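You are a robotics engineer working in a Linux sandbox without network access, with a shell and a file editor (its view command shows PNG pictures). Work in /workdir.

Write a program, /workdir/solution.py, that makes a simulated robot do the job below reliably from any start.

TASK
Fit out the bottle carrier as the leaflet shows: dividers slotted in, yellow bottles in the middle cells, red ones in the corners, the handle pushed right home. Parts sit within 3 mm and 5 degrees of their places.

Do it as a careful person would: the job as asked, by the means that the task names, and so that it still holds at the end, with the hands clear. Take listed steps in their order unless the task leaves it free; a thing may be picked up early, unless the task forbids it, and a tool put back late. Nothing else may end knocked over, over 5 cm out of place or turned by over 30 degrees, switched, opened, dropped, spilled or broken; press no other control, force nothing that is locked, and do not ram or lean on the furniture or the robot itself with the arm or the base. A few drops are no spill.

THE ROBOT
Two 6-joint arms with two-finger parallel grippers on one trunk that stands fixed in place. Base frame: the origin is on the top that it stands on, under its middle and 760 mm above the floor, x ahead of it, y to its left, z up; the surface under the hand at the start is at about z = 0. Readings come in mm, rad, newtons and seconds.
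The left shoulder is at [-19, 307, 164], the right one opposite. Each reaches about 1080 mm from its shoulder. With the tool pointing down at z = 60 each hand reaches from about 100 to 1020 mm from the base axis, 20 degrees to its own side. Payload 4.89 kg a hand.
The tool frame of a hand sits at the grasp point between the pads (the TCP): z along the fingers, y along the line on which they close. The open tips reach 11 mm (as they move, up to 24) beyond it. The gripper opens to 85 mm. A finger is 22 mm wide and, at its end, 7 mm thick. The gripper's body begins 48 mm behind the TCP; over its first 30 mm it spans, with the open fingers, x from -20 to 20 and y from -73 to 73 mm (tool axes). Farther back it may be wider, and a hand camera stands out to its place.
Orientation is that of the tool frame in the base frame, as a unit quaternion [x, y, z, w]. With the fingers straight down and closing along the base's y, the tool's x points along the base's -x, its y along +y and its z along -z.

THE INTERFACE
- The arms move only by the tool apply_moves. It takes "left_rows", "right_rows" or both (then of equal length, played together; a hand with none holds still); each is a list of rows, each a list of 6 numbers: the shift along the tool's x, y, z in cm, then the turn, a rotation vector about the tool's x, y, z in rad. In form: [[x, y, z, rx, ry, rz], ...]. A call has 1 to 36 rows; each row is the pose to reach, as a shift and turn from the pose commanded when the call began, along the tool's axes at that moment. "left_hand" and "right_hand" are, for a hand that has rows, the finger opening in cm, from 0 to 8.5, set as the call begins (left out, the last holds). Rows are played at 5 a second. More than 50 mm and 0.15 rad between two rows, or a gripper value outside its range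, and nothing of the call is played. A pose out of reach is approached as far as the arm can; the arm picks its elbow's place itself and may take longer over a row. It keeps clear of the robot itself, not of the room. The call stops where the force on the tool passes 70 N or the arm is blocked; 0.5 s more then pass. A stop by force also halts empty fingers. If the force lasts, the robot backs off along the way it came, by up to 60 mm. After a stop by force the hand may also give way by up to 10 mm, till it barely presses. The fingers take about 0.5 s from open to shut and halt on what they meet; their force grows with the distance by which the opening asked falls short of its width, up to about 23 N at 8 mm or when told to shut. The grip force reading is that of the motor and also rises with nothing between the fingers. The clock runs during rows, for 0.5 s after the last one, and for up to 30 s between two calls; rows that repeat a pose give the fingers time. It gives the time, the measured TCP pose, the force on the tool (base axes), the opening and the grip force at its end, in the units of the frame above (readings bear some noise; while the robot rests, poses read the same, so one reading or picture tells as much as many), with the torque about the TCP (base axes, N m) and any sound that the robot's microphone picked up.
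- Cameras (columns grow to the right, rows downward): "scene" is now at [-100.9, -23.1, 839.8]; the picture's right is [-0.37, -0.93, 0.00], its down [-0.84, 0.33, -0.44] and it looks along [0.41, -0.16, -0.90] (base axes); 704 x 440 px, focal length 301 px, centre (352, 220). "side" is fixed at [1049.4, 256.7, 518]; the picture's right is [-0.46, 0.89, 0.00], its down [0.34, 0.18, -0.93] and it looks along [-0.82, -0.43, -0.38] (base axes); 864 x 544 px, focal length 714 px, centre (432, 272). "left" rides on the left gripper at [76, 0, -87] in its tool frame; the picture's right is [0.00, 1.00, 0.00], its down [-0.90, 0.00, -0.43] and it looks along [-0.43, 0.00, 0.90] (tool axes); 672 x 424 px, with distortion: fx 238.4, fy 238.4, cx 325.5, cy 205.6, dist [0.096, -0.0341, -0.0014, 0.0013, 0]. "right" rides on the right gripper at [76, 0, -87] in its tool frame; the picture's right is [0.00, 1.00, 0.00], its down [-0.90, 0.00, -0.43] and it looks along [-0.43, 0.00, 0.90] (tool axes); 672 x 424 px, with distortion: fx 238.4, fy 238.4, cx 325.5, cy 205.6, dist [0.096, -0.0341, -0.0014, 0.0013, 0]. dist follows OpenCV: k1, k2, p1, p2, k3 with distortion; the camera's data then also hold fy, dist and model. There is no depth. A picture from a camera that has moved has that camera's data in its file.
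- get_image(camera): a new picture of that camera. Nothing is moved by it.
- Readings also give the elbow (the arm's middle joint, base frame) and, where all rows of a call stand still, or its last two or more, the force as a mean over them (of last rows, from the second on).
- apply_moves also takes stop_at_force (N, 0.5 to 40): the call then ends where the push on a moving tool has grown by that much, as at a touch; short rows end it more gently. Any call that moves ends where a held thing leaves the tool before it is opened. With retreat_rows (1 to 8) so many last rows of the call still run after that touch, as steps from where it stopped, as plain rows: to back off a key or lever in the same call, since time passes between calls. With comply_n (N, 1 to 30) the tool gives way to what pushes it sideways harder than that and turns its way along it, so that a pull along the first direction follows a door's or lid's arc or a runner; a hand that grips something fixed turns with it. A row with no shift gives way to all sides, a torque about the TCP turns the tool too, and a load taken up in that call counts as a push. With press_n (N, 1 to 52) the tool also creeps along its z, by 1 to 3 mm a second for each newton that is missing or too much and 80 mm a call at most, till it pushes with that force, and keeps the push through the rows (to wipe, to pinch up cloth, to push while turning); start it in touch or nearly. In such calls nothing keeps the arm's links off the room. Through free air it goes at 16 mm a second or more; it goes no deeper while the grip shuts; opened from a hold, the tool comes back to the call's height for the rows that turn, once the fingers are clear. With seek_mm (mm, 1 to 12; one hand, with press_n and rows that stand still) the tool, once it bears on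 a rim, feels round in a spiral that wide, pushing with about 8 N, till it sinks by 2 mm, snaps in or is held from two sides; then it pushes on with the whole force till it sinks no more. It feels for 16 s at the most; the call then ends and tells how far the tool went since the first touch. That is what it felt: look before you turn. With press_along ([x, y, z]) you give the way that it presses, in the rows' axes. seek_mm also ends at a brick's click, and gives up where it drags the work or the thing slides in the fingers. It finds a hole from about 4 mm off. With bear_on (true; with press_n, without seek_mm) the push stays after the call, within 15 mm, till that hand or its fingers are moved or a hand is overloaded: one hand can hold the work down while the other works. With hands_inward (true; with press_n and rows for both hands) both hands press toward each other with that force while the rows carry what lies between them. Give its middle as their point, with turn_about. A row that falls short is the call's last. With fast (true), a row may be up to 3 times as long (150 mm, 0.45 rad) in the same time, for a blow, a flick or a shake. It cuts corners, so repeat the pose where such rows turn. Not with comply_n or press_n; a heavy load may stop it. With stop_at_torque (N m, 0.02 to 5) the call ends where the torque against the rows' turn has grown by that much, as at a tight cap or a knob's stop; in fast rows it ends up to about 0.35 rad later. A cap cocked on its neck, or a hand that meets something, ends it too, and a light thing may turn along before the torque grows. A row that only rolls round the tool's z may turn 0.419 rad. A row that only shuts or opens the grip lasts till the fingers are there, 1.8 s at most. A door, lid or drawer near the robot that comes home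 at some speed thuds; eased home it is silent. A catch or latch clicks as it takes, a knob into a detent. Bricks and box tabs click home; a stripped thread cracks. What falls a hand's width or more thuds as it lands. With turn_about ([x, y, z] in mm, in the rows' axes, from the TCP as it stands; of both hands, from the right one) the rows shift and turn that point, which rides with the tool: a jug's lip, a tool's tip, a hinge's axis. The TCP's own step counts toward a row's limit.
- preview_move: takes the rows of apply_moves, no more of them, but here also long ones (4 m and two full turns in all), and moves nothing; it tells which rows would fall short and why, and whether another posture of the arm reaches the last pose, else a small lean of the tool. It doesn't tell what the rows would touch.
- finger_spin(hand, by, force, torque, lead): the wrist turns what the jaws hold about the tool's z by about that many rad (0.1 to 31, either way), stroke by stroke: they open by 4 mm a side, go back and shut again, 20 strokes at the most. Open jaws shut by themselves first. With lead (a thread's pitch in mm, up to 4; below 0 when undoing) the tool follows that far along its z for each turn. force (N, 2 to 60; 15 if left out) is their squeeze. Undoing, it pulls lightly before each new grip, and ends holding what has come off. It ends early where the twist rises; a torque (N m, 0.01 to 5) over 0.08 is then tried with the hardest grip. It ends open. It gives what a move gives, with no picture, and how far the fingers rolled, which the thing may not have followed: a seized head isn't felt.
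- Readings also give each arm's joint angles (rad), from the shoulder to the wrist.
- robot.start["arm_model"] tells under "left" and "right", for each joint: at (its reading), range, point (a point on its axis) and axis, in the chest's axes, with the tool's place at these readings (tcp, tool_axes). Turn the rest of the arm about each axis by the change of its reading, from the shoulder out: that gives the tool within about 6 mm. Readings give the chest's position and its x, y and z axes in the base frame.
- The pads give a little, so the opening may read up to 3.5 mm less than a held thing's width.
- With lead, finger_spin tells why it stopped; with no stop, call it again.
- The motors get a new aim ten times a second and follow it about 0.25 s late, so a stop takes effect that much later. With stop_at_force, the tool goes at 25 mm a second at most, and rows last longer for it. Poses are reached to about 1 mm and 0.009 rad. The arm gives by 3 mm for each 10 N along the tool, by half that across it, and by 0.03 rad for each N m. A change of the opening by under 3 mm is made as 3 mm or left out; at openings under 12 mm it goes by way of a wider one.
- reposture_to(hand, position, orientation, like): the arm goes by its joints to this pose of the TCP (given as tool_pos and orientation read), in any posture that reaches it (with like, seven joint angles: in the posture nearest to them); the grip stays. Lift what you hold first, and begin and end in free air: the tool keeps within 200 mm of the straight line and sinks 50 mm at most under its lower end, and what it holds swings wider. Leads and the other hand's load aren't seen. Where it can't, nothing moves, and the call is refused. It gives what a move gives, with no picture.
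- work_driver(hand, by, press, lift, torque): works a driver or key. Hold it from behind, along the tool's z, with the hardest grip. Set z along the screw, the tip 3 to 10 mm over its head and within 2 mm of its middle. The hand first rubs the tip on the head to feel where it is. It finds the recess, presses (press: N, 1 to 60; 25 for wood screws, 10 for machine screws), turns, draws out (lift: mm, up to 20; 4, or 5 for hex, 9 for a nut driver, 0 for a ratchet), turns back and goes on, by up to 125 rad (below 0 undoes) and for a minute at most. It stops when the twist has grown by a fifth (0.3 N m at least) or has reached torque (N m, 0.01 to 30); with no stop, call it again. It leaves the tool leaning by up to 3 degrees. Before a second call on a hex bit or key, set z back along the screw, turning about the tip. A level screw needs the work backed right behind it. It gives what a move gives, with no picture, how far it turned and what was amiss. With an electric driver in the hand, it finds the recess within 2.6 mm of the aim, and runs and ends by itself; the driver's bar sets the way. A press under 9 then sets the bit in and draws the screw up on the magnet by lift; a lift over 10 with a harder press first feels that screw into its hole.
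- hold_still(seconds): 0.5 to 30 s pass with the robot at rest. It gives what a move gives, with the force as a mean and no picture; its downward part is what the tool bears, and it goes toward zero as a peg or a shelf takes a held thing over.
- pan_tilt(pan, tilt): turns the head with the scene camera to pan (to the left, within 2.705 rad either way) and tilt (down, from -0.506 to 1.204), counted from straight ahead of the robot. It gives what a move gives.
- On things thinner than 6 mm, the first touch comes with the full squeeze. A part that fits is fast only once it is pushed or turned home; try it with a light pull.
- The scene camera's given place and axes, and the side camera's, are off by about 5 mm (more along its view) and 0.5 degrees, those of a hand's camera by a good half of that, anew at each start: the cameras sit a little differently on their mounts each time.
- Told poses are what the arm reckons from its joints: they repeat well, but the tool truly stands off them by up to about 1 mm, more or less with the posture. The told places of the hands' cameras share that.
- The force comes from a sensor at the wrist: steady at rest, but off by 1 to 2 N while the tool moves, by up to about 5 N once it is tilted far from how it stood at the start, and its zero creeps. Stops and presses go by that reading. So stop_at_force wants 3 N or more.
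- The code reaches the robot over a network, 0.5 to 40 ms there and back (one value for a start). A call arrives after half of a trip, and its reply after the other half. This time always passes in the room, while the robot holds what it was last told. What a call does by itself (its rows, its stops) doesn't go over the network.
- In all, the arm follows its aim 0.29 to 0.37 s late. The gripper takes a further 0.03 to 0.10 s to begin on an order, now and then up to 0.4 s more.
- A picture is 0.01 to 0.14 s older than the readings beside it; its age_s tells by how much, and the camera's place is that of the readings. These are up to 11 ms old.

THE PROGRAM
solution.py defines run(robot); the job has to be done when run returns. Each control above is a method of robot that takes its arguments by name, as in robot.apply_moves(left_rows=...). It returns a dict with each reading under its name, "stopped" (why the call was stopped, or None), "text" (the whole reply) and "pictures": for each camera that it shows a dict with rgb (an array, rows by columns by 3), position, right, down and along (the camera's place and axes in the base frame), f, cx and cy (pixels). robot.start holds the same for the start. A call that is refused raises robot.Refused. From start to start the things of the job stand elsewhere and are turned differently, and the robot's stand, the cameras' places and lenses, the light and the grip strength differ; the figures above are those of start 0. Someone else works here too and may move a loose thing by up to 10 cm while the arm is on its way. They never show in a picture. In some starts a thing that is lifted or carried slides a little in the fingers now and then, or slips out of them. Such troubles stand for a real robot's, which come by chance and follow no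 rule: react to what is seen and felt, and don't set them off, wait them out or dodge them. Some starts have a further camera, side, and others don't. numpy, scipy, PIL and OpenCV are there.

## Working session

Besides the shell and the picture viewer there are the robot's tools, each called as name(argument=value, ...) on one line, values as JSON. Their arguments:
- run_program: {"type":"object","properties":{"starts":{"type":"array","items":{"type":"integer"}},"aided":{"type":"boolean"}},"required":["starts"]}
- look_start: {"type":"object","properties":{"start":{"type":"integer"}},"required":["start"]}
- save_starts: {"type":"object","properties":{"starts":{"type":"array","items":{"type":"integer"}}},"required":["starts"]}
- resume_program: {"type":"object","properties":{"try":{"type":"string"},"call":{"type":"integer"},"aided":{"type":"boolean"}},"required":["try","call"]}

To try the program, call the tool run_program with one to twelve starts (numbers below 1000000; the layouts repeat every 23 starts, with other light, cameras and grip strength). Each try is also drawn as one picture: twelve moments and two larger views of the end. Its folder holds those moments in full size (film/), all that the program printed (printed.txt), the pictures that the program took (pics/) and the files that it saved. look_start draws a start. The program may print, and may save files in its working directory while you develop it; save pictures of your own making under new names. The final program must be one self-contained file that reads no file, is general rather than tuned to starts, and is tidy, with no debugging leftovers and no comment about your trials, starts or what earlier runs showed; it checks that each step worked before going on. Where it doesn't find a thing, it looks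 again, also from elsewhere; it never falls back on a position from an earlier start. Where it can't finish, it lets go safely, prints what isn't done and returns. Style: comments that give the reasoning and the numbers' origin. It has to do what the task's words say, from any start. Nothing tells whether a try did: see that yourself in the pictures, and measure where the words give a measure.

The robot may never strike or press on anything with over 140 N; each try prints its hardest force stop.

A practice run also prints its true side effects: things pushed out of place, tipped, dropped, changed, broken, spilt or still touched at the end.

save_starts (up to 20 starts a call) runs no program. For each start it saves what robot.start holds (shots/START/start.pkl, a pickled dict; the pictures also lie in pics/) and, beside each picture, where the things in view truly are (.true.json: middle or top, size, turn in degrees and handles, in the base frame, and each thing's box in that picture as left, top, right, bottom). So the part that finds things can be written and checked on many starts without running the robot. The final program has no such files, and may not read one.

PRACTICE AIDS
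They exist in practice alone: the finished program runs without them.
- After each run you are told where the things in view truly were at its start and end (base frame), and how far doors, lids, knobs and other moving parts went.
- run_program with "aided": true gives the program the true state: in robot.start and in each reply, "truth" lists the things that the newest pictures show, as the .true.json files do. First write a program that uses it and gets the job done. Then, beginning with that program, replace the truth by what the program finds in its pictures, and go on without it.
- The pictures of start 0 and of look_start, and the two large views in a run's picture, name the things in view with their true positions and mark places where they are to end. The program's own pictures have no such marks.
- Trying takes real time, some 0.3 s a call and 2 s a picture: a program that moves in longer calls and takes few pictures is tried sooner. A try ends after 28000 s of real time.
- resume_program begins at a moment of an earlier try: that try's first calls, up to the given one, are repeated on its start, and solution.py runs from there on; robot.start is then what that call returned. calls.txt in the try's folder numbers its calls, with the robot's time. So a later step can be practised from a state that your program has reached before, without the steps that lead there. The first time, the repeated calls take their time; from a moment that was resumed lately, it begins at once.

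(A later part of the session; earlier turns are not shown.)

```bash
cd /workdir && cat src/e_vision.py
```

```text
# ------------------------------------------------------------------ pictures


def nudge(step):
    """The pose of a small step: a shift in mm and a turn in degrees about x, y and z."""
    return pose(step[:3], rotation(np.radians(step[3:])))


CLEAR_EDGE = 0.04       # a change of 4 % a pixel is about three times what wood grain and noise give
BEARINGS = 12


def edge_votes(rgb):
    """For each of twelve bearings, how clearly (0 to 1) an edge runs that way at each pixel."""
    gx, gy = cv2.Sobel(rgb, -1, 1, 0, scale=1 / 8), cv2.Sobel(rgb, -1, 0, 1, scale=1 / 8)
    xx, xy, yy = (gx * gx).sum(2), (gx * gy).sum(2), (gy * gy).sum(2)
    # Relative to the local brightness, so that shade matters little; 40 keeps the grain of dark places down.
    power = (xx + yy) / (np.linalg.norm(cv2.blur(rgb, (7, 7)), axis=2) + 40) ** 2
    clear, doubled = power / (power + (2 * CLEAR_EDGE) ** 2), np.arctan2(-2 * xy, yy - xx)
    return np.array([clear * np.exp(6 * (np.cos(doubled - np.float32(2 * np.pi * k / BEARINGS)) - 1)) for k in range(BEARINGS)])


def soften(votes, blur):
    """Blurred, so that a coarse search does not step over an edge, and less their surroundings, so that clutter earns nothing."""
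    return np.array([cv2.GaussianBlur(layer, (0, 0), blur) - cv2.blur(layer, (21, 21)) for layer in votes])


def bearing_index(directions):
    return np.rint(np.arctan2(directions[..., 1], directions[..., 0]) * BEARINGS / np.pi).astype(int) % BEARINGS


class View:
    """One picture, with the camera's pose and the balls of the robot that may stand in its way."""

    def __init__(self, picture, correction, blockers):
        self.rgb = cv2.GaussianBlur(picture["rgb"].astype(np.float32), (0, 0), 0.6)
        axes = Rotation.from_matrix(np.array([picture["right"], picture["down"], picture["along"]]).T).as_matrix()
        self.told = pose(picture["position"], axes)
        self.pose = self.told @ correction
        self.focal = np.array([picture["f"], picture.get("fy", picture["f"])])
        self.centre = np.array([picture["cx"], picture["cy"]])
        self.distortion = picture.get("dist", np.zeros(5))
        self.blockers = blockers

    @cached_property
    def votes(self):
        """Edge votes for a coarse and for a fine search."""
        votes = edge_votes(self.rgb)
        return soften(votes, 2.0), soften(votes, 0.7)

    def pixels(self, points, camera=None):
        camera = self.pose if camera is None else camera
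        local = (points - camera[:3, 3]) @ camera[:3, :3]
        x, y = (local[..., k] / np.maximum(local[..., 2], 1e-3) for k in (0, 1))
        k1, k2, p1, p2, k3 = self.distortion
        r2 = np.minimum(x * x + y * y, 2.6)     # beyond the picture's corners the polynomial would fold back
        stretch = 1 + r2 * (k1 + r2 * (k2 + r2 * k3))
        x, y = np.clip(x, -9, 9), np.clip(y, -9, 9)
        bent = np.stack([x * stretch + 2 * p1 * x * y + p2 * (r2 + 2 * x * x), y * stretch + p1 * (r2 + 2 * y * y) + 2 * p2 * x * y], -1)
        return bent * self.focal + self.centre

    def framed(self, pixels, margin=3):
        return np.all((pixels > margin) & (pixels < np.array(self.rgb.shape[1::-1]) - 1 - margin), axis=-1)

    def sees(self, points, things):
        """Which points are in the picture and hidden neither by the robot nor by one of the things."""
        seen = self.framed(self.pixels(points))
        eye = self.pose[:3, 3]
        rays, balls = points[seen] - eye, self.blockers[:, :3] - eye
        reach = np.linalg.norm(rays, axis=1)[:, None]
        along = rays @ balls.T / reach
        blocked = (along > 0) & (along < reach) & ((balls ** 2).sum(1) - along ** 2 < self.blockers[:, 3] ** 2)
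        seen[seen] = ~blocked.any(1)
        for thing in things:
            back = inverse(thing.pose)
            for solid in OPAQUE[thing.kind]:
                # Shrunk a little, so that a body does not hide its own edges.
                seen[seen] = ~solid.hides(place(back, eye), place(back, points[seen]), -0.3)
        return seen

    def sample(self, pixels, image=None):
        image = self.rgb if image is None else image
        flat = pixels.reshape(len(pixels), -1, 2).astype(np.float32)
        return cv2.remap(image, flat, None, cv2.INTER_LINEAR, borderMode=cv2.BORDER_REPLICATE).reshape(*pixels.shape[:-1], *image.shape[2:])


# ------------------------------------------------------------------ outlines


def strokes(lines, spacing):
    """Points along straight lines, short of their ends, and the lines' directions there."""
    points, directions = [], []
    for a, b in np.array(lines, float):
        count = max(1, int(np.linalg.norm(b - a) / spacing))
        points.append(a + np.outer((np.arange(count) + 0.5) / count, b - a))
        directions.append(np.tile(unit(b - a), (count, 1)))
    return np.vstack(points), np.vstack(directions)


def chain(corners):
    return list(zip(corners, corners[1:]))


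def carrier_outline():
    # The boards' edges are bevelled, so the inner ones show 0.9 and 0.4 mm outside the inner faces.
    end_inner, half_inner = END_INNER + 0.9, HALF_INNER + 0.4
    lines = []
    for s in (-1, 1):
        lines += [((-END_INNER, s * v, WALL_TOP), (END_INNER, s * v, WALL_TOP)) for v in (half_inner, HALF_OUTER)]
        lines += chain([(-END_OUTER, s * HALF_OUTER, 0), (END_OUTER, s * HALF_OUTER, 0)])
        lines += chain([(s * END_OUTER, -HALF_OUTER, 0), (s * END_OUTER, HALF_OUTER, 0)])
        for u, shape in ((end_inner, END_SHAPE[1:4]), (END_OUTER, END_SHAPE[:4])):
            lines.append(((s * u, -14, END_TOP), (s * u, 14, END_TOP)))
            for t in (-1, 1):
                lines += chain([(s * u, t * v, z) for v, z in shape])
    return strokes(lines, 4.0)


def sheet_outline(kind, eye):
    height = SHEET_SIZE[kind][1]
    slot = (height - SLOT_DEPTH, height - CHAMFER) if kind == "long" else (CHAMFER, SLOT_DEPTH)
    along, across = [], []
    for leaf in leaves(kind):
        along += [(leaf[0], leaf[1]), (leaf[4], leaf[5])]
        for foot, brow in ((leaf[3], leaf[4]), (leaf[6], leaf[5])):     # the two chamfers at the leaf's top
            at_slot = abs(foot[0]) < 50
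            along.append([(foot[0], z) for z in (slot if at_slot else (CHAMFER, height - CHAMFER))])
            beyond = np.sign(foot[0] - brow[0]) * (eye[0] - foot[0])
            if at_slot and kind == "short":     # the web above its slot leaves a dark groove beside each leaf
                across += [brow, (foot[0], height)]
            elif beyond < height - eye[2]:      # the chamfer faces away from the eye
                across.append(brow)
            else:
                across += [foot, brow] if at_slot and beyond > 0 else [foot]
    # Seen edge-on, as in the hand, only the short edges across its top tell where a divider is along its length
    # and how it is pitched. The long ones are then thinned out, or their slight bias would outvote these.
    lengthwise = strokes([[(x, s * SHEET / 2, z) for x, z in line] for line in along for s in (-1, 1)], 25 if abs(eye[1]) < 8 else 4)
    crosswise = strokes([((x, -1.8, z), (x, 1.8, z)) for x, z in across], 0.6 if abs(eye[1]) < 8 else 1.2)
    return np.vstack([lengthwise[0], crosswise[0]]), np.vstack([lengthwise[1], crosswise[1]])


def turned_outline(shape, eye):
    """The silhouette of a turned shape with flat ends, and the rim of its top."""
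    out, bearing = np.hypot(*eye[:2]), np.arctan2(eye[1], eye[0])
    rings = np.array([(0, shape[0][1]), *shape, (0, shape[-1][1])], float)
    rise = np.diff(rings, axis=0)
    # A point of a band faces the eye where swing * cos(its angle from the eye's bearing) + level > 0.
    swing, level = rise[:, 1] * out, -rise[:, 1] * rings[:-1, 0] - rise[:, 0] * (eye[2] - rings[:-1, 1])
    lines = []
    for k, (radius, z) in enumerate(shape):
        angles = np.linspace(-np.pi, np.pi, int(2 * radius) + 1)
        facing = np.cos((angles[1:] + angles[:-1]) / 2)[:, None] * swing[k:k + 2] + level[k:k + 2] > 0
        arcs = chain([(radius * np.cos(bearing + a), radius * np.sin(bearing + a), z) for a in angles])
        lines += [arc for arc, (below, above) in zip(arcs, facing) if below != above or (above and k == len(shape) - 1)]
        if k and abs(level[k]) < swing[k]:
            for a in bearing + np.arccos(-level[k] / swing[k]) * np.array([-1, 1]):
                lines.append([(r * np.cos(a), r * np.sin(a), height) for r, height in shape[k - 1:k + 1]])
    return lines


CARRIER_OUTLINE = carrier_outline()


def outline(kind, eye):
    """Points on the edges that a thing may show to an eye (in its own frame), and the edges' directions."""
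    if kind == "carrier":
        return CARRIER_OUTLINE
    if kind in SHEET_SIZE:
        return sheet_outline(kind, eye)
    return strokes([line for shape in TURNED[kind] for line in turned_outline(shape, eye)], 4.0)


class Edges:
    """The edges of a thing as one view should show them."""

    def __init__(self, view, thing, others):
        points, directions = outline(thing.kind, place(inverse(thing.pose), view.pose[:3, 3]))
        world = place(thing.pose, points)
        at = view.pixels(world)
        run = view.pixels(place(thing.pose, points + directions)) - at
        # An edge that points at the camera has no direction in the picture.
        keep = np.linalg.norm(run, axis=1) * np.linalg.norm(world - view.pose[:3, 3], axis=1) > 0.25 * view.focal[0]
        keep[keep] = view.sees(world[keep], [thing, *others])
        self.view, self.points, self.at, self.along = view, points[keep], at[keep], unit(run[keep])
        self.across = self.along[:, ::-1] * (1, -1)

    def shifts(self, where, camera=None):
        """How far each edge point moves across its edge when thing and camera are at these poses."""
        return ((self.view.pixels(place(where, self.points), camera) - self.at) * self.across).sum(1)

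    def votes(self, poses, fine):
        """For each of many poses of the thing, the sum of the picture's votes along its edges."""
        table = self.view.votes[fine]
        pixels = self.view.pixels(self.points @ poses[:, :3, :3].transpose(0, 2, 1) + poses[:, None, :3, 3])
        columns, rows = np.moveaxis(np.rint(pixels).astype(int), -1, 0)
        return table[bearing_index(self.along), np.clip(rows, 0, table.shape[1] - 1), np.clip(columns, 0, table.shape[2] - 1)].sum(1)

    def nearest(self, spread):
        """For each point the offset of the clearest edge within about spread pixels, and that edge's weight from 0 to 1."""
        if not len(self.at):
            return np.zeros((2, 0))
        steps = np.arange(-5.5, 5.6, 0.5)
        grid = (self.at[:, None, None] + steps[:, None, None] * self.across[:, None, None]
                + np.array([-1.5, 0, 1.5])[:, None] * self.along[:, None, None])
        colours = self.view.sample(grid).mean(2)
        sharp = np.linalg.norm(colours[:, 2:] - colours[:, :-2], axis=2) / (np.linalg.norm(colours, axis=2).mean(1, keepdims=True) + 40)
        before, peak, after, offsets = sharp[:, :-2], sharp[:, 1:-1], sharp[:, 2:], steps[2:-2]
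        weight = np.where((peak > before) & (peak >= after), peak ** 2 / (peak ** 2 + CLEAR_EDGE ** 2), 0)
        best = (weight * np.exp(-0.5 * (offsets / spread) ** 2)).argmax(1)
        a, b, c, w = (values[np.arange(len(best)), best] for values in (before, peak, after, weight))
        return offsets[best] + 0.25 * (a - c) / np.minimum(a - 2 * b + c, -1e-9) * (w > 0), w


def slopes(function, count):
    """The derivatives of a function of so many numbers, at zero."""
    zero = function(np.zeros(count))
    return np.array([(function(0.05 * step) - zero) / 0.05 for step in np.eye(count)]).T


def robust_step(slope, offsets, weights, prior, scale):
    """The least-squares step that explains the offsets, with outliers set aside. prior = (value so far, spread)."""
    step = np.zeros(slope.shape[1])
    for narrow in (3, 2, 1.4, 1, 1):
        w = weights / (1 + ((offsets - slope @ step) / (narrow * scale)) ** 2) ** 2
        normal = slope.T @ (w[:, None] * slope) + np.diag(prior[1] ** -2.0)
        step = np.linalg.solve(normal, slope.T @ (w * offsets) - prior[0] / prior[1] ** 2)
    return step, normal


class Fit:
    """A thing's pose after fitting its outline to pictures. Of the count outline points in view, the share support lies on edges."""

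    def __init__(self, views, thing, others, ranges, pivot=None, search=True):
        """ranges: how far the thing may be off along and about each axis of the pivot frame (its own if None)."""
        self.views, self.thing, self.others = views, thing, [other for other in others if other is not thing]
        self.free, self.pivot = np.flatnonzero(ranges), thing.pose if pivot is None else pivot
        ranges = np.array(ranges, float)[self.free]
        self.pose, self.support, self.count, self.numbers = thing.pose, 0.0, 0, np.zeros(len(ranges))
        for spread in [None] * search + [2.5, 1.5, 1.2]:
            edges = [Edges(view, Thing(thing.kind, self.pose), self.others) for view in views]
            slope = slopes(lambda step: np.concatenate([e.shifts(self.moved(self.numbers + step)[0]) for e in edges]), len(ranges))
            self.count = len(slope)
            if self.count < 12:
                self.support = 0.0
                return
            if spread is None:
                step = self.search(edges, slope, ranges)
            else:
                offsets, weights = np.hstack([e.nearest(spread) for e in edges])
                step, normal = robust_step(slope, offsets, weights, (self.numbers, ranges / 3), 0.8)
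                self.support = float(np.mean(weights * (np.abs(offsets - slope @ step) < 0.8)))
            self.numbers = self.numbers + step
            self.pose = self.moved(self.numbers)[0]
        self.spread = np.sqrt(np.diag(np.linalg.inv(normal)))

    def moved(self, numbers):
        """The thing's pose for each row of numbers."""
        steps = np.zeros((len(np.atleast_2d(numbers)), 6))
        steps[:, self.free] = numbers
        poses = np.tile(np.eye(4), (len(steps), 1, 1))
        poses[:, :3, :3], poses[:, :3, 3] = Rotation.from_rotvec(steps[:, 3:], degrees=True).as_matrix(), steps[:, :3]
        return self.pivot @ poses @ (inverse(self.pivot) @ self.thing.pose)

    def search(self, edges, slope, ranges):
        """Of all steps within the ranges, the one that lays most of the outline on edges. Coarse to fine."""
        pixel = 1 / np.maximum(np.percentile(np.abs(slope), 90, axis=0), 1e-3)     # what shifts the outline by a pixel
        centres, extent = np.zeros((1, len(ranges))), ranges
        for fine, stride in enumerate((2.5, 1.0)):
            counts = np.maximum(2 * extent / (stride * pixel), 1)
            while counts.prod() * len(centres) > 4000:
                counts = np.maximum(0.9 * counts, 1)
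            counts = np.rint(counts).astype(int) | 1
            axes = [(np.arange(n) - n // 2) * 2 * r / n for n, r in zip(counts, extent)]
            steps = (centres[:, None] + np.stack(np.meshgrid(*axes), -1).reshape(-1, len(ranges))).reshape(-1, len(ranges))
            poses = self.moved(steps)
            centres = steps[np.argsort(-sum(e.votes(poses, fine) for e in edges))[:10]]
            extent = np.minimum(extent, 1.5 * extent / counts)
        return centres[0]


def calibrate(views, carrier, others):
    """The correction of a camera's told mount, and the carrier's pose, from views of the carrier from several sides."""
    # Each view is first fitted by itself, as the mount's error puts the carrier elsewhere in each.
    edges, others = [], [other for other in others if other is not carrier]
    for view in views:
        rough = Fit([view], carrier, others, (15, 15, 0, 0, 0, 5))
        fit = Fit([view], Thing("carrier", rough.pose), others, (4, 4, 7, 0.8, 0.8, 1.5), search=False)
        if fit.support > 0.35:
            edges.append(Edges(view, Thing("carrier", fit.pose), others))
    if len(edges) < 2:
        return None
    # The task gives the mounts' errors as about 3 mm and 0.3 degrees; the tool stands off its told place by up to 1 mm.
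    spreads = np.r_[3, 3, 4, 0.4, 0.4, 0.4, 20, 20, 5, [0.25] * 3 * len(edges)]
    numbers = np.zeros(len(spreads))

    def shifts(n):
        where = carrier.pose @ nudge([n[6], n[7], 0, 0, 0, n[8]])
        return np.concatenate([e.shifts(where, pose(off) @ e.view.told @ nudge(n[:6])) for e, off in zip(edges, n[9:].reshape(-1, 3))])

    offsets, weights = np.hstack([e.nearest(1.2) for e in edges])
    for scale in (8, 1.5, 0.7):
        slope = slopes(lambda step: shifts(numbers + step), len(numbers))
        numbers += robust_step(slope, offsets - shifts(numbers), weights / 4, (numbers, spreads), scale)[0]
    return nudge(numbers[:6]), carrier.pose @ nudge([numbers[6], numbers[7], 0, 0, 0, numbers[8]])
```

```bash
cd /workdir && cat src/f_finding.py src/g_scene.py
```

```text
# ------------------------------------------------------------------ finding things on the table

GRID = 2.0
REACH_X, REACH_Y = np.arange(70, 560, GRID), np.arange(-690, 500, GRID)     # the table, as far as both arms work on it
ON_SIDE = turn(Y, 90)       # lays a turned part down, its z along x


def tints(rgb):
    """How far (0 to 1) each colour is that of the light wood, of a bottle's cap or filling, or of the green knob."""
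    r, g, b = np.moveaxis(rgb, -1, 0)
    warmth, hue = (r - b) / (r + 10), (g - b) / np.maximum(r - b, 1)     # hue: 0 for red, 0.55 for the wood, 0.7 for yellow

    def above(value, limit, width):
        return np.clip((value - limit) / width + 0.5, 0, 1)

    warm = above(warmth, 0.25, 0.15)
    return {"wood": warm * above(hue, 0.38, 0.15) * above(0.8, hue, 0.1),
            "red": warm * above(0.25, hue, 0.15),
            "yellow": warm * above(hue, 0.5, 0.15) * above(0.9, hue, 0.1),
            "green": above((g - np.maximum(r, b)) / (g + 10), 0.12, 0.15)}


def strip(start, end, half, y=0.0):
    return chain([(start, y - half), (end, y - half), (end, y + half), (start, y + half), (start, y - half)])


class Pattern:
    """What a resting thing shows from above, in a level plane at some height over its origin: edges, and coloured spots."""

    def __init__(self, kind, height, lines, spots, colours, repeat, attitude=np.eye(4)):
        self.kind, self.height, self.spots, self.colours, self.attitude = kind, height, np.array(spots, float), colours, attitude
        self.points, self.directions = strokes(lines, 8.0)
        self.yaws = np.arange(0, repeat, 3.0)       # after repeat degrees it looks the same


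def sheet_pattern(kind):
    length, height = SHEET_SIZE[kind]
    ends = [((x, -SHEET / 2), (x, SHEET / 2)) for x in (-length / 2, length / 2)]
    return Pattern(kind, height, strip(-length / 2, length / 2, SHEET / 2) + 2 * ends,
                   [(x * length, 0) for x in (-0.45, -0.3, -0.1, 0.1, 0.3, 0.45)], ["wood"], 180)


WALL_MIDDLE = (HALF_INNER + HALF_OUTER) / 2
PATTERNS = {
    "carrier": Pattern("carrier", WALL_TOP, [line for s in (-1, 1) for line in strip(-END_OUTER, END_OUTER, 4, s * WALL_MIDDLE)],
                       [(u, v) for u in (-98, -50, 0, 50, 98) for v in (-WALL_MIDDLE, WALL_MIDDLE)], ["wood"], 180),
    "long": sheet_pattern("long"),
    "short": sheet_pattern("short"),
    "handle": Pattern("handle", 0, strip(0, ROD_LENGTH, ROD_RADIUS) + strip(ROD_LENGTH, HANDLE_LENGTH, KNOB_RADIUS),
                      [(x, y) for x in (229, 236) for y in (-5, 5)], ["green"], 360, ON_SIDE),
    "bottle": Pattern("bottle", BOTTLE_HEIGHT, chain([CAP_RADIUS * np.array([np.cos(a), np.sin(a)]) for a in np.linspace(0, 2 * np.pi, 25)]),
                      [(0, 0), (9, 0), (0, 9), (-9, 0), (0, -9)], ["red", "yellow"], 1),
    "fallen bottle": Pattern("bottle", 0, strip(0, 90, BOTTLE_RADIUS)[::2] + 3 * strip(CAP_FOOT, BOTTLE_HEIGHT, CAP_RADIUS),
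                             [(8, 0), (75, 0), (95, 0), (157, -8), (157, 0), (157, 8)], ["red", "yellow"], 360, ON_SIDE),
}


def plan(views, z, things):
    """The views laid onto a level plane and averaged: edge votes and tints. Only what lies in the plane agrees in all."""
    points = np.stack([*np.meshgrid(REACH_X, REACH_Y), np.full((len(REACH_Y), len(REACH_X)), z)], -1)
    total, count = 0, 0
    for view in views:
        seen = view.sees(points[2::5, 2::5].reshape(-1, 3), things).reshape(points[2::5, 2::5].shape[:2])
        seen = cv2.resize(seen.astype(np.float32), points.shape[1::-1])
        rgb = view.sample(view.pixels(points))
        colours = tints(rgb)
        total, count = total + seen * np.array([*soften(edge_votes(rgb), 1.0), *colours.values()]), count + seen
    mean = total / (count + 0.3)
    return mean[:BEARINGS], dict(zip(colours, mean[BEARINGS:]))


def candidates(views, pattern, base, things):
    """The likeliest places for a pattern whose origin is at the height base, the best first."""
    votes, colours = plan(views, base + pattern.height, things)
    rim = int(HANDLE_LENGTH / GRID) + 5
    layers = np.pad(np.array([*votes, *(colours[name] for name in pattern.colours)]), ((0, 0), (rim, rim), (rim, rim)))
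    shape = votes.shape[1:]

    def mean(indices, points):
        total = np.zeros(shape, np.float32)
        for index, (x, y) in zip(indices, np.rint(points / GRID).astype(int) + rim):
            total += layers[index, y:y + shape[0], x:x + shape[1]]
        return total / len(points)

    scores = []
    for yaw in pattern.yaws:
        R = turn(Z, yaw)[:2, :2].T
        scores += [mean(bearing_index(pattern.directions @ R), pattern.points @ R) * mean([BEARINGS + k] * len(pattern.spots), pattern.spots @ R)
                   for k in range(len(pattern.colours))]
    best, which = np.max(scores, 0), np.argmax(scores, 0)
    rows, columns = np.nonzero((best == cv2.dilate(best, np.ones((13, 13), np.uint8))) & (best > 0.01))
    for row, column in sorted(zip(rows, columns), key=lambda at: -best[at]):
        yaw, colour = divmod(which[row, column], len(pattern.colours))
        where = shift(REACH_X[column], REACH_Y[row], base) @ turn(Z, pattern.yaws[yaw]) @ pattern.attitude
        yield best[row, column], Thing(pattern.kind, where, pattern.colours[colour] if pattern.kind == "bottle" else None)


def middle(thing):
    corners = np.vstack([solid.corners for solid in SOLIDS[thing.kind]])
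    return place(thing.pose, (corners.min(0) + corners.max(0)) / 2)


def overlaps(thing, others):
    """Whether a thing would be inside the carrier or run through one of the others."""
    if thing.kind == "carrier":
        return False
    balls = place_balls(thing.pose, PART_BALLS[thing.kind])
    inside = [np.all(np.abs(place(inverse(other.pose), balls[:, :3])[:, :2]) < (END_OUTER, HALF_OUTER), axis=1).any()
              for other in others if other.kind == "carrier"]
    return any(inside) or clearance(balls, others) < -4


def upright(thing):
    return angle_between(thing.pose[:3, 2], Z) < 10


def refit(views, thing, others, slack, search=True):
    """Fit a resting thing that may have been shifted by up to slack mm and turned a little."""
    spin = 0 if thing.kind == "bottle" and upright(thing) else 2 + slack / 3
    return Fit(views, thing, others, (slack, slack, 1.5, 0, 0, spin), pose(middle(thing)), search)
# ------------------------------------------------------------------ knowing where everything is

STOCK = {("long", None): 1, ("short", None): 2, ("bottle", "yellow"): 2, ("bottle", "red"): 4, ("handle", None): 1}
# The patterns to look for, and the heights at which their origins may rest: on a board, or on the table beside it.
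RESTS = [("bottle", BOARD_TOP), ("handle", CRADLE), ("long", BOARD_TOP), ("short", BOARD_TOP), ("bottle", 0.0),
         ("fallen bottle", BOTTLE_RADIUS), ("fallen bottle", BOARD_TOP + BOTTLE_RADIUS)]
# The share of its outline that has to lie on edges for a thing to count as seen. Glass shows less of it than wood.
PROOF = {"carrier": 0.5, "long": 0.5, "short": 0.5, "handle": 0.5, "bottle": 0.42}


class Mishap(Exception):
    """A step went wrong, and has to be begun again."""


def seen(fit):
    return fit.count >= 25 and fit.support >= PROOF[fit.thing.kind]


class Scene:
    """The cameras, and what they have shown so far."""

    def __init__(self, body):
        self.body, self.things = body, body.things
        self.things.append(Thing("mast", np.eye(4)))
        self.mounts = {camera: np.eye(4) for camera in (*HANDS, "scene")}   # corrections of the cameras' told places
        self.carrier = None
        self.seats = {}         # the parts that are in the carrier, with their poses in its frame

    def look(self, camera):
        picture = self.body.robot.get_image(camera=camera)["pictures"][camera]
        balls = np.vstack([self.body.balls(hand) for hand in HANDS])
        housing = np.linalg.norm(balls[:, :3] - picture["position"], axis=1) < balls[:, 3] + 30
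        return View(picture, self.mounts[camera], balls[~housing])

    def look_from(self, hand, poses):
        """Pictures from those of the tool poses that the hand can get to."""
        return [self.look(hand) for T in poses if not self.body.travel(hand, T)]

    def loose(self):
        held = [load[0] for load in self.body.load.values() if load]
        return [thing for thing in self.things if (thing.kind, thing.colour) in STOCK and thing not in self.seats and thing not in held]

    def missing(self, kind, colour):
        return STOCK[kind, colour] - sum((thing.kind, thing.colour) == (kind, colour) for thing in self.things)

    def move_carrier(self, where):
        # Its x points to the robot's right, the end at which the leaflet shows the handle going in.
        self.carrier.pose = where @ turn(Z, 180 * (where[1, 0] > 0))
        for part, seat in self.seats.items():
            part.pose = self.carrier.pose @ seat

    def discover(self, views, name, base, others, accept=lambda thing: True):
        """The best fit of a pattern in the views that does not overlap one of the others, or None."""
        best, most = None, 0
        pattern = PATTERNS[name]
        hopefuls = ((score, thing) for score, thing in candidates(views, pattern, base, others) if accept(thing) and not overlaps(thing, others))
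        for score, thing in islice(hopefuls, 5):
            fit = refit(views, thing, others, 8)
            if seen(fit) and score * fit.support > most:
                best, most = fit, score * fit.support
        return best

    def gather(self, views):
        """Add the parts that are still missing, as far as the views show them."""
        for name, base in RESTS:
            kind = PATTERNS[name].kind
            while any(self.missing(*sort) > 0 for sort in STOCK if sort[0] == kind):
                fit = self.discover(views, name, base, self.things, lambda thing: self.missing(thing.kind, thing.colour) > 0)
                if not fit:
                    break
                self.things.append(Thing(kind, fit.pose, fit.thing.colour))

    def look_down(self):
        """The head's picture of the table, with both arms out of its way."""
        for hand in ("right", "left"):
            self.body.park(hand)
        self.body.now = self.body.robot.pan_tilt(pan=0.0, tilt=1.15)
        return self.look("scene")

    def lookouts(self, hand, wide):
        """Tool poses from which a hand's camera looks straight down (a lean of 25) on its own side of the carrier."""
        y = self.carrier.pose[1, 3] if self.carrier else 0
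        spots = [(480, 0), (480, 200), (300, 330), (480, 400)] if wide else [(380, 180), (360, 300)]
        return [hand_down((x, y + SIDE[hand] * out, 340), 0, 25) for x, out in spots]

    def find_carrier(self, views):
        fit = self.discover(views, "carrier", 0.0, self.things[:1])
        if fit and not self.carrier:
            self.carrier = Thing("carrier", fit.pose)
            self.things.append(self.carrier)
        if fit:
            self.move_carrier(fit.pose)
        return bool(fit)

    def calibrate(self, hand):
        """Turning the hand over the carrier tells the camera's true mount from the carrier's true place."""
        views = []
        for yaws in ((0, 90, -90), (45, -45)):
            views += self.look_from(hand, [hand_down(self.carrier.pose[:3, 3] + 290 * Z, SIDE[hand] * yaw, 10) for yaw in yaws])
            result = calibrate(views, self.carrier, self.things)
            if result:
                self.mounts[hand] = result[0]
                self.move_carrier(result[1])
                for view in views:
                    view.pose = view.told @ result[0]
                return views
            self.find_carrier(views[-1:])
        raise Stuck(f"the {hand} camera did not show the carrier clearly")

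    def survey(self, first=False):
        """Find the carrier and all loose parts afresh: with the head, then with the hands, from more places if need be."""
        head = self.look_down()
        if not self.carrier or not seen(refit([head], self.carrier, self.things, 15)):
            if not self.find_carrier([head]) and not self.find_carrier(self.look_from("left", self.lookouts("left", True))):
                raise Stuck("the carrier was not found")
        if first:
            self.gather([head])     # roughly, so that the arms keep clear of the bottles meanwhile
        views = []
        for hand in ("right", "left"):
            views += self.calibrate(hand) if first else []
            views += self.look_from(hand, self.lookouts(hand, False))
        # The head's camera is about 10 mm off at the table; the carrier, which the hands have measured, sets it right.
        fit = refit([head], self.carrier, self.things, 15)
        if seen(fit):
            head.pose = self.carrier.pose @ inverse(fit.pose) @ head.pose
        for hand in (None, "left", "right"):
            views += self.look_from(hand, self.lookouts(hand, True)) if hand else [head]
            for thing in self.loose():
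                self.things.remove(thing)
            self.gather(views)
            if not any(self.missing(*sort) for sort in STOCK):
                break

    def follow(self, view, thing):
        """Check a resting thing against a picture, and find it again if it has been moved. Tells if it was seen."""
        fit = refit([view], thing, self.things, 8)
        if not seen(fit) and fit.count >= 25:
            others = [other for other in self.things if other is not thing and not (thing is self.carrier and other in self.seats)]
            rests = [("carrier", 0.0)] if thing is self.carrier else [rest for rest in RESTS if PATTERNS[rest[0]].kind == thing.kind]

            def near(new):      # someone may move a thing by 100 mm
                return new.colour == thing.colour and np.linalg.norm(middle(new) - middle(thing)) < 150

            fits = [self.discover([view], name, base, others, near) for name, base in rests]
            fit = max(filter(None, fits), key=lambda fit: fit.support, default=fit)
        if seen(fit) and thing is self.carrier:
            self.move_carrier(fit.pose)
        elif seen(fit):
            thing.pose = fit.pose
        return seen(fit)
```

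```bash
cd /workdir && cat dev/survey.py dev/lib.py dev/fake.py dev/fakerun.py dev/truth.py dev/show.py; ls runs; ls shots/6 shots/6/pics
```

```text
import pickle
NAMES={'long':'long divider','short':'short divider','handle':'carrier handle','carrier':'bottle carrier'}
def tname(t): return NAMES.get(t.kind) or f'small {t.colour} bottle'
def true_pose(kind,t):
    c=np.array(t['centre'])
    if kind=='carrier': return pose((*c[:2],0))@turn(Z,t['yaw'])
    if kind in('long','short'): return pose(c)@turn(Z,t['yaw'])@shift(0,0,-t['size'][2]/2)
    if kind=='bottle': return pose((*c[:2],t['foot_top_z'][0]))
    return pose(c)@turn(Z,t['yaw']+90)@shift(-121)@turn(Y,90)
def middle(t): return place(t.pose,{'carrier':(0,0,110),'long':(0,0,37),'short':(0,0,46),'bottle':(0,0,83),'handle':(0,0,121)}[t.kind])
LEVEL=turn(Y,-90)
class Logged:
    def __init__(s,robot): s.r=robot; s.start=robot.start; s.Refused=robot.Refused; s.now=robot.start
    def __getattr__(s,k): return getattr(s.r,k)
    def apply_moves(s,**a):
        n=s.r.apply_moves(**a); h='left' if 'left_rows' in a else 'right'; s.now=n
        extra=[l for l in n['text'].split('\n') if not l.startswith(('left_','right_','chest','head','t:','left joints','right joints','truth'))]
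        print(f"  {h[0]} t{n['t']} n{len(a[h+'_rows'])} p{n[h+'_tool_pos']} F{n[h+'_force']} M{n[h+'_torque']} w{n[h+'_width']}",*[e[:230] for e in extra])
        return n
class Survey:
    def __init__(s,robot):
        s.robot=Logged(robot); s.b=Body(s.robot); s.n=0; s.seen={}
        s.b.things=[Thing('mast',np.eye(4))]
        s.fitted=[]
    def learn(s,truth):
        for t in truth:
            kind=next((k for k,v in NAMES.items() if v==t['name']),'bottle' if 'small' in t['name'] else None)
            if kind: 
                th=Thing(kind,true_pose(kind,t),t['name'].split()[1] if kind=='bottle' else None); th.tilt=t['tilt']; s.b.things.append(th)
        s.C=[t for t in s.b.things if t.kind=='carrier'][0]
    def snap(s,cam,name,update=True):
        r=s.robot.get_image(camera=cam); pic=dict(r['pictures'][cam]); s.truth=pic['truth']=r.get('truth'); pic['camera']=cam
        pic['now']={k:v for k,v in s.b.now.items() if k not in('pictures','truth','arm_model')}; s.n+=1
        pic['load']={h:(l[0].kind,l[1]) for h,l in s.b.load.items() if l}
        pickle.dump(pic,open(f'{s.n:03d}_{name}.pkl','wb')); print(f'PIC {s.n:03d}_{name}')
        held={id(l[0]):h for h,l in s.b.load.items() if l}
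        for h,l in s.b.load.items():
            if l: l[0].pose=s.b.tool(h)@inverse(l[1])
        for name in {t['name'] for t in s.truth}:
            mine=[th for th in s.b.things if th.kind!='mast' and tname(th)==name]; ts=[t for t in s.truth if t['name']==name]
            if not mine: continue
            from scipy.optimize import linear_sum_assignment
            D=cdist([middle(th) for th in mine],[t['centre'] for t in ts])
            for i,j in zip(*linear_sum_assignment(np.minimum(D,130))):
                th,t=mine[i],ts[j]; d=np.array(t['centre'])-middle(th)
                if id(th) in held:
                    T=s.b.tool(held[id(th)]); print('    HELD',name,'off(tool)',np.round(d@T[:3,:3],1).tolist(),t['centre'],t['yaw'],t['tilt']); th.off=d; th.tilt=t['tilt']
                else:
                    if D[i,j]>3.5 or t['tilt']!=th.tilt: print('    MOVED',name,np.round(d,0).tolist(),t['centre'],t['yaw'],t['tilt'])
                    th.pose=true_pose(th.kind,t); th.tilt=t['tilt']
    def choose(s,h,part,grips,opening,seat):
        b=s.b; best=None; other=np.vstack([*b.arms[OTHER[h]].links(b.arms[OTHER[h]].joints(PARK[OTHER[h]])),place_balls(PARK[OTHER[h]],gripper_balls(85))])
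        for k,G in enumerate(grips):
            r=b.room(h,[shift(0,0,z)@part.pose@G for z in (0,35,70,110)],opening,but=[part],other=other,floor=0)
            if r<2: continue
            r2,way=seat(G,other); sc=min(r,r2,12)-k*0.02
            if best is None or sc>best[0]: best=(sc,G,way,r,r2)
        print('CHOSE',part.kind,best and np.round([best[0],best[3],best[4]],1)); return best
    def pick(s,h,part,grips,opening,seat,tag):
        b=s.b
        for k in range(3):
            c=s.choose(h,part,grips,opening,seat)
            if not c: return None
            G=c[1]; P=part.pose
            if b.travel(h,shift(0,0,70)@P@G,opening): return None
            s.snap(h,tag+'_pre')
            if np.linalg.norm(P[:3,3]-part.pose[:3,3])<6: break
        P=part.pose
        b.go(h,shift(0,0,40)@P@G); r=b.go(h,P@G,touch=8); b.grip(h,0)
        if b.width(h)<2: s.snap(h,tag+'_missed'); b.go(h,shift(0,0,70)@b.aim[h],opening=opening); return None
        b.load[h]=(part,G); s.snap(h,tag+'_shut')
        b.go(h,shift(0,0,35)@P@G,step=15); s.snap(h,tag+'_lift')
        return c
    def lost(s,h,part,tag):
        b=s.b
        if b.width(h)>2 and np.linalg.norm(getattr(part,'off',0))<30: return False
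        print('LOST',part.kind); s.snap(h,tag+'_lost'); b.load[h]=None; s.snap('scene',tag+'_lostS'); s.snap('side',tag+'_lostD')
        b.go(h,raised(b.aim[h],max(b.aim[h][2,3],330)),opening=85); s.snap(h,tag+'_lost2'); return True
    def put(s,h,part,way,opening,tag):
        b=s.b; G=b.load[h][1]
        b.travel(h,s.C.pose@way[0]@G); s.snap(h,tag+'_hover')
        if s.lost(h,part,tag): return False
        fix=pose(-part.off) if np.linalg.norm(part.off)>2 else np.eye(4)
        b.go(h,fix@s.C.pose@way[0]@G,fix@s.C.pose@way[1]@G,step=25); s.snap(h,tag+'_low')
        if s.lost(h,part,tag): return False
        r=b.go(h,*[fix@s.C.pose@W@G for W in way[2:-1]],shift(0,0,-3)@fix@s.C.pose@way[-1]@G,touch=7,twist=3)
        s.snap(h,tag+'_in'); part.pose=b.tool(h)@inverse(G); b.load[h]=None
        b.grip(h,opening); b.go(h,shift(0,0,45)@b.aim[h],step=20); s.snap(h,tag+'_off'); s.fitted.append(part); return True
    def loose(s,kind,colour=None): return [t for t in s.b.things if t.kind==kind and t.colour==colour and t not in s.fitted and t.tilt==(90 if kind=='handle' else 0)]
    def sheet(s,kind,goal):
        b=s.b; h='left'
        for attempt in range(2):
            parts=sorted(s.loose(kind),key=lambda t:t.pose[1,3])
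            if not parts: return
            part=parts[0]
            grips=[turn(Z,f)@hand_down((o,0,z),0,l) for o,z,l in ([(7,74,10),(12,74,5),(20,74,0)] if kind=='long' else [(20,97,25),(25,97,30)]) for f in (0,180)]
            def seat(G,other):
                best=(-99,None)
                for f in (0,180):
                    for tw in ((20,-20) if kind=='long' else (0,12,-12)):
                        g=goal@turn(Z,f); way=[shift(0,0,230)@g@turn(Z,tw),shift(0,0,85)@g@turn(Z,tw),shift(0,0,85)@g,g]
                        Ts=[between(A,B,k) for A,B in zip(way,way[1:]) for k in np.linspace(0,1,5)]
                        r=b.room(h,[s.C.pose@T@G for T in Ts],20,but=[part],other=other,floor=best[0])
                        if r>best[0]: best=(r,way)
                return best
            c=s.pick(h,part,grips,35,seat,kind)
            if c and not s.lost(h,part,kind) and s.put(h,part,c[2],16,kind): return
    def bottle(s,colour,u,v):
        b=s.b; h='right'
        for attempt in range(2):
            parts=sorted(s.loose('bottle',colour),key=lambda t:-t.pose[1,3])
            if not parts: return
            part=parts[0]; cache={}
            grips=[hand_down((0,0,163),y,l) for l in (20,0,30) for y in sorted(range(-180,180,30),key=abs)]
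            def seat(G,other):
                lean=round(angle_between(G[:3,2],-Z)); y0=heading(G[:3,1])-90
                if lean not in cache:
                    cache[lean]={y:b.room(h,[shift(*place(s.C.pose,(u,v,FLOOR+z)))@hand_down((0,0,163),y,lean) for z in (0,30,60,110,170,230)],46,but=[part],other=other,floor=0) for y in range(-180,180,15)}
                y=max(cache[lean],key=lambda y:min(12,cache[lean][y])-abs(y-y0)/200)
                g=shift(u,v,FLOOR)@turn(Z,y-y0-heading(s.C.pose[:3,0])); i=shift(-np.sign(u)*4)
                return cache[lean][y],[shift(0,0,230)@i@g,shift(0,0,105)@i@g,shift(0,0,105)@g,g]
            c=s.pick(h,part,grips,52,seat,'b')
            if c and not s.lost(h,part,'b') and s.put(h,part,c[2],46,'b'): return
    def handle(s):
        b=s.b; h='left'
        def at(u): return shift(u,0,HOLE_HEIGHT)@turn(Y,90)
        for attempt in range(2):
            parts=s.loose('handle')
            if not parts: return
            part=parts[0]
            grips=[LEVEL@hand_down((160,0,12),y,l,r) for r in (0,15,-15,30,-30) for y,l in ((0,10),(0,0),(0,15),(0,-10),(180,0),(180,-10),(180,10))]
            def seat(G,other): return b.room(h,[s.C.pose@shift(0,0,z)@at(u)@G for u,z in ((125,40),(125,0),(60,0),(0,0))],30,but=[part],other=other,floor=0),None
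            c=s.pick(h,part,grips,40,seat,'h')
            if not c or s.lost(h,part,'h'): continue
            G=c[1]; b.travel(h,s.C.pose@at(125)@G); s.snap(h,'h_before'); s.snap('scene','h_beforeS')
            if s.lost(h,part,'h'): continue
            r=b.go(h,s.C.pose@at(-33)@G,touch=6); s.snap(h,'h_half')
            if r: return
            part.pose=b.tool(h)@inverse(G); b.load[h]=None; b.grip(h,40); b.go(h,shift(0,0,60)@b.aim[h],step=20); s.snap(h,'h_free')
            G2=LEVEL@hand_down((48,0,12),0,0)
            b.travel(h,shift(0,0,60)@s.C.pose@at(-33)@G2); s.snap(h,'h_pre2'); b.go(h,s.C.pose@at(-33)@G2,touch=8); b.grip(h,0); s.snap(h,'h_re')
            b.go(h,s.C.pose@at(-121)@G2,touch=6); s.snap(h,'h_home'); b.grip(h,40); b.go(h,shift(0,0,60)@b.aim[h],step=20); return
def run(robot):
    s=Survey(robot); b=s.b
    for h in HANDS:
        if b.arms[h].joints(b.tool(h)) is not None and abs(b.joints(h)[0])<2: b.go(h,raised(b.aim[h],max(420,b.aim[h][2,3])))
    b.park('right'); b.park('left'); s.robot.pan_tilt(pan=0,tilt=1.15); s.snap('scene','scene'); first=[t for t in s.truth if t['name']!='bottle carrier']
    more=robot.start['truth']+s.truth
    for p in ((400,-100,420),(330,-60,400),(300,0,380)):
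        if any(t['name']=='bottle carrier' for t in more): break
        b.travel('right',hand_down(p,0)); s.snap('right','find'); more=more+s.truth
    s.learn(first+[t for t in more if t['name']=='bottle carrier'][:1])
    for h in ('right','left'):
        b.park(OTHER[h]); c=s.C.pose[:3,3]
        if h=='right': b.travel(h,hand_down((400,-290,400),0)); s.snap(h,'overR'); b.travel(h,hand_down((400,-330,380),-60,10)); s.snap(h,'overR')
        else: b.travel(h,hand_down((400,150,400),0)); s.snap(h,'overL')
        for y in (0,-90,90) if h=='right' else (90,0,-90):
            T=hand_down(c+(0,0,290),y,10); print('view',b.travel(h,T)); s.snap(h,'cal'+h[0])
    s.sheet('long',shift(0,0,FLOOR))
    for u in (33,-33): s.sheet('short',shift(u,0,FLOOR)@turn(Z,90))
    for i,(u,v) in enumerate([(0,33),(0,-33),(66,33),(66,-33),(-66,33),(-66,-33)]): s.bottle('yellow' if i<2 else 'red',u,v)
    s.handle()
    b.travel('left',hand_down(s.C.pose[:3,3]+(60,0,330),0)); s.snap('left','end')
import glob,pickle,sys,os,time
sys.path.insert(0,'/workdir/dev')
for _f in sorted(glob.glob('/workdir/src/[a-z]_*.py')): exec(compile(open(_f).read(),_f,'exec'))
_d=pickle.load(open('/workdir/shots/12/start.pkl','rb'))
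ARMS={h:Arm(h,_d['arm_model'][h],np.array(_d['chest position'])) for h in HANDS}
def load(f): return pickle.load(open(f,'rb'))
def toolof(p,h): n=p['now']; return pose(n[h+'_tool_pos'],Rotation.from_quat(n[h+'_orientation']).as_matrix())
def blockers(p):
    n=p['now']; cam=np.array(p['position'])
    b=np.vstack([x for h in HANDS for x in (*ARMS[h].links(np.delete(n[h+'_joint angles'],2)),place_balls(toolof(p,h),gripper_balls(n[h+'_width'])))])
    return b[np.linalg.norm(b[:,:3]-cam,axis=1)>b[:,3]+30]
def view(f,corr=np.eye(4)):
    p=load(f) if isinstance(f,str) else f; v=View(p,corr,blockers(p)); v.p=p; v.name=f if isinstance(f,str) else ''; return v
NAMES={'long':'long divider','short':'short divider','handle':'carrier handle','carrier':'bottle carrier'}
def true_pose(kind,t):
    c=np.array(t['centre'])
    if kind=='carrier': return pose((*c[:2],0))@turn(Z,t['yaw'])
    if kind in('long','short'): return pose(c)@turn(Z,t['yaw'])@shift(0,0,-t['size'][2]/2)
    if kind=='bottle': return pose((*c[:2],t['foot_top_z'][0]))
    return pose(c)@turn(Z,t['yaw']+90)@shift(-121)@turn(Y,90)
def true_things(truth):
    out=[]
    for t in truth:
        kind=next((k for k,v in NAMES.items() if v==t['name']),'bottle' if 'small' in t['name'] else None)
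        if kind: th=Thing(kind,true_pose(kind,t),t['name'].split()[1] if kind=='bottle' else None); th.t=t; out.append(th)
    return out
def draw(v,items,scale=2,crop=None,gain=1.3,label=''):
    im=np.clip(cv2.resize(v.p['rgb'][:,:,::-1],None,fx=scale,fy=scale,interpolation=cv2.INTER_CUBIC)*float(gain),0,255).astype(np.uint8)
    for th,others in items:
        e=Edges(v,th,others)
        if not len(e.at): continue
        o,w=e.nearest(1.2)
        for a,oo,ww in zip(e.at,o,w):
            c=(0,255,0) if abs(oo)<.8 and ww>.4 else (0,0,255) if ww>.4 else (255,128,0)
            cv2.circle(im,tuple(np.rint(((a+.5)*scale-.5)*16).astype(int)),16,c,-1,cv2.LINE_AA,4)
    if crop: im=im[int(crop[1]*scale):int(crop[3]*scale),int(crop[0]*scale):int(crop[2]*scale)].copy()
    cv2.putText(im,label or os.path.basename(v.name),(8,22),0,.6,(0,255,255),2); return im
def sheet(ims,cols,out='/workdir/dev/m.png'):
    H=max(i.shape[0] for i in ims);W=max(i.shape[1] for i in ims)
    ims=[cv2.copyMakeBorder(i,0,H-i.shape[0],0,W-i.shape[1],0) for i in ims]
    while len(ims)%cols: ims.append(np.zeros_like(ims[0]))
    cv2.imwrite(out,np.vstack([np.hstack(ims[i:i+cols]) for i in range(0,len(ims),cols)]))
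np.set_printoptions(precision=2,suppress=True,linewidth=170)
@lru_cache(None)
def cal(run):
    out={}
    for h,tag in(('right','r'),('left','l')):
        V=[view(f) for f in sorted(glob.glob(f'/workdir/runs/{run}/*cal{tag}.pkl'))]
        oth=[t for t in true_things(V[0].p['truth']) if t.kind!='carrier']
        y={'0':-117,'2':-117,'7':-117,'8':-17}[run.split('start')[1]]
        out[h],out['C']=calibrate(V,Thing('carrier',pose((228,y-4,0))@turn(Z,-88)),oth)
    out['scene']=np.eye(4); return out
def cview(run,i):
    f=glob.glob(f'/workdir/runs/{run}/{i:03d}_*pkl')[0] if isinstance(i,int) else i; p=load(f); v=view(p,cal(run)[p['camera']]); v.name=f; return v
"""Kinematic stand-in for the robot: checks row limits and planning without physics."""
import pickle,sys,time,numpy as np
sys.path.insert(0,'/workdir/dev'); sys.path.insert(0,'/workdir')
import truth
import solution as S
class Fake:
    class Refused(Exception): pass
    def __init__(s,n):
        s.start=pickle.load(open(f'/workdir/shots/{n}/start.pkl','rb')); s.start['truth']=truth.things(n); s.now=dict(s.start); s.now['text']=''; s.now['stopped']=None
        s.b=S.Body(s); s.T={h:s.b.tool(h) for h in S.HANDS}; s.t=0; s.calls=0
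    def set(s,h,T):
        s.T[h]=T; q=s.b.arms[h].joints(T); assert q is not None
        s.now=dict(s.now); s.now[h+'_tool_pos']=T[:3,3].round(1).tolist(); s.now[h+'_orientation']=S.Rotation.from_matrix(T[:3,:3]).as_quat().tolist(); s.now[h+'_joint angles']=np.insert(q,2,0).tolist(); s.now['t']=round(s.t,1)
    def apply_moves(s,**a):
        h='left' if 'left_rows' in a else 'right'; rows=a[h+'_rows']; assert 1<=len(rows)<=36
        P=np.eye(4); s.calls+=1
        for r in rows:
            Q=S.pose(np.array(r[:3])*10,S.rotation(r[3:])); d,g=S.gap(P,Q); assert d<=50 and g<=8.59,(d,g); P=Q
            s.t+=max(.2,d/25 if 'stop_at_force' in a else 0)
        s.t+=.5; s.set(h,s.T[h]@P)
        if h+'_hand' in a: s.now[h+'_width']=a[h+'_hand']*10 or 10
        return s.now
    def reposture_to(s,hand,position,orientation,like): s.set(hand,S.pose(position,S.Rotation.from_quat(orientation).as_matrix())); return s.now
    def pan_tilt(s,**a): return s.now
from fake import *
import io,contextlib
def snap(s,cam,name):
    for h,l in s.b.load.items():
        if l: l[0].off=np.zeros(3)
    s.truth=s.robot.start['truth']; print('PIC',name)
S.Survey.snap=snap
for n in map(int,sys.argv[1:]):
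    f=Fake(n); t=time.time(); o=io.StringIO()
    try:
        with contextlib.redirect_stdout(o): S.run(f)
    except Exception as e: print('EXC',repr(e))
    L=o.getvalue().split('\n'); open(f'/tmp/fake{n}.txt','w').write(o.getvalue())
    print(n,'t',round(f.t),'calls',f.calls,'cpu',round(time.time()-t),[l[6:] for l in L if l.startswith('CHOSE')],[l for l in L if l.startswith('view') and 'None' not in l],sum(l.endswith('_off') or l.endswith('home') for l in L))
import json,glob,pickle,sys
def things(s):
    out={}
    for f in sorted(glob.glob(f'/workdir/shots/{s}/pics/*.true.json')):
        for t in json.load(open(f))['things']:
            out[(t['name'],tuple(t['centre']))]=t
    return list(out.values())
if __name__=='__main__':
  for s in range(int(sys.argv[1]),int(sys.argv[2])):
    d=pickle.load(open(f'/workdir/shots/{s}/start.pkl','rb'))
    print('==',s,list(d['pictures']),d['left_tool_pos'],d['right_tool_pos'],d['head pan, tilt'], d['chest position'])
    T=things(s)
    print('  '+' | '.join(f"{t['name'].replace('small ','').replace(' bottle','').replace('bottle ','')} {[int(x) for x in t['centre']]} {int(t['yaw']) if 'small' not in t['name'] else ''}" for t in sorted(T,key=lambda t:t['name'])))
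import pickle,numpy as np,cv2,sys
def load(f): return pickle.load(open(f,'rb'))
def mont(files,cols=2,scale=1.5,out='/workdir/dev/m.png',rot=False,crop=None,gain=1):
    ims=[]
    for f in files:
        im=load(f)['rgb'][:,:,::-1].copy() if f.endswith('pkl') else cv2.imread(f)
        if crop: im=im[crop[1]:crop[3],crop[0]:crop[2]]
        if rot: im=im[::-1,::-1]
        im=cv2.resize(im,None,fx=scale,fy=scale,interpolation=cv2.INTER_CUBIC)
        if gain!=1: im=np.clip(im.astype(float)*gain,0,255).astype(np.uint8)
        cv2.putText(im,f.split('/')[-1][:-4],(8,22),0,0.7,(0,255,0),2)
        ims.append(im)
    H=max(i.shape[0] for i in ims);W=max(i.shape[1] for i in ims)
    ims=[cv2.copyMakeBorder(i,0,H-i.shape[0],0,W-i.shape[1],0) for i in ims]
    while len(ims)%cols: ims.append(np.zeros_like(ims[0]))
    cv2.imwrite(out,np.vstack([np.hstack(ims[i:i+cols]) for i in range(0,len(ims),cols)]))
002_start1
004_start9
005_start9
006_start12
007_start12
008_start12
009_start12
010_start12
011_start12
012_start12
013_start0
013_start2
013_start7
013_start8
014_start0
014_start2
014_start7
014_start8
shots/6:
pics
start.pkl

shots/6/pics:
000_left.json
000_left.png
000_left.true.json
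000_right.json
000_right.png
000_right.true.json
000_scene.json
000_scene.png
000_scene.true.json
000_side.json
000_side.png
000_side.true.json
```

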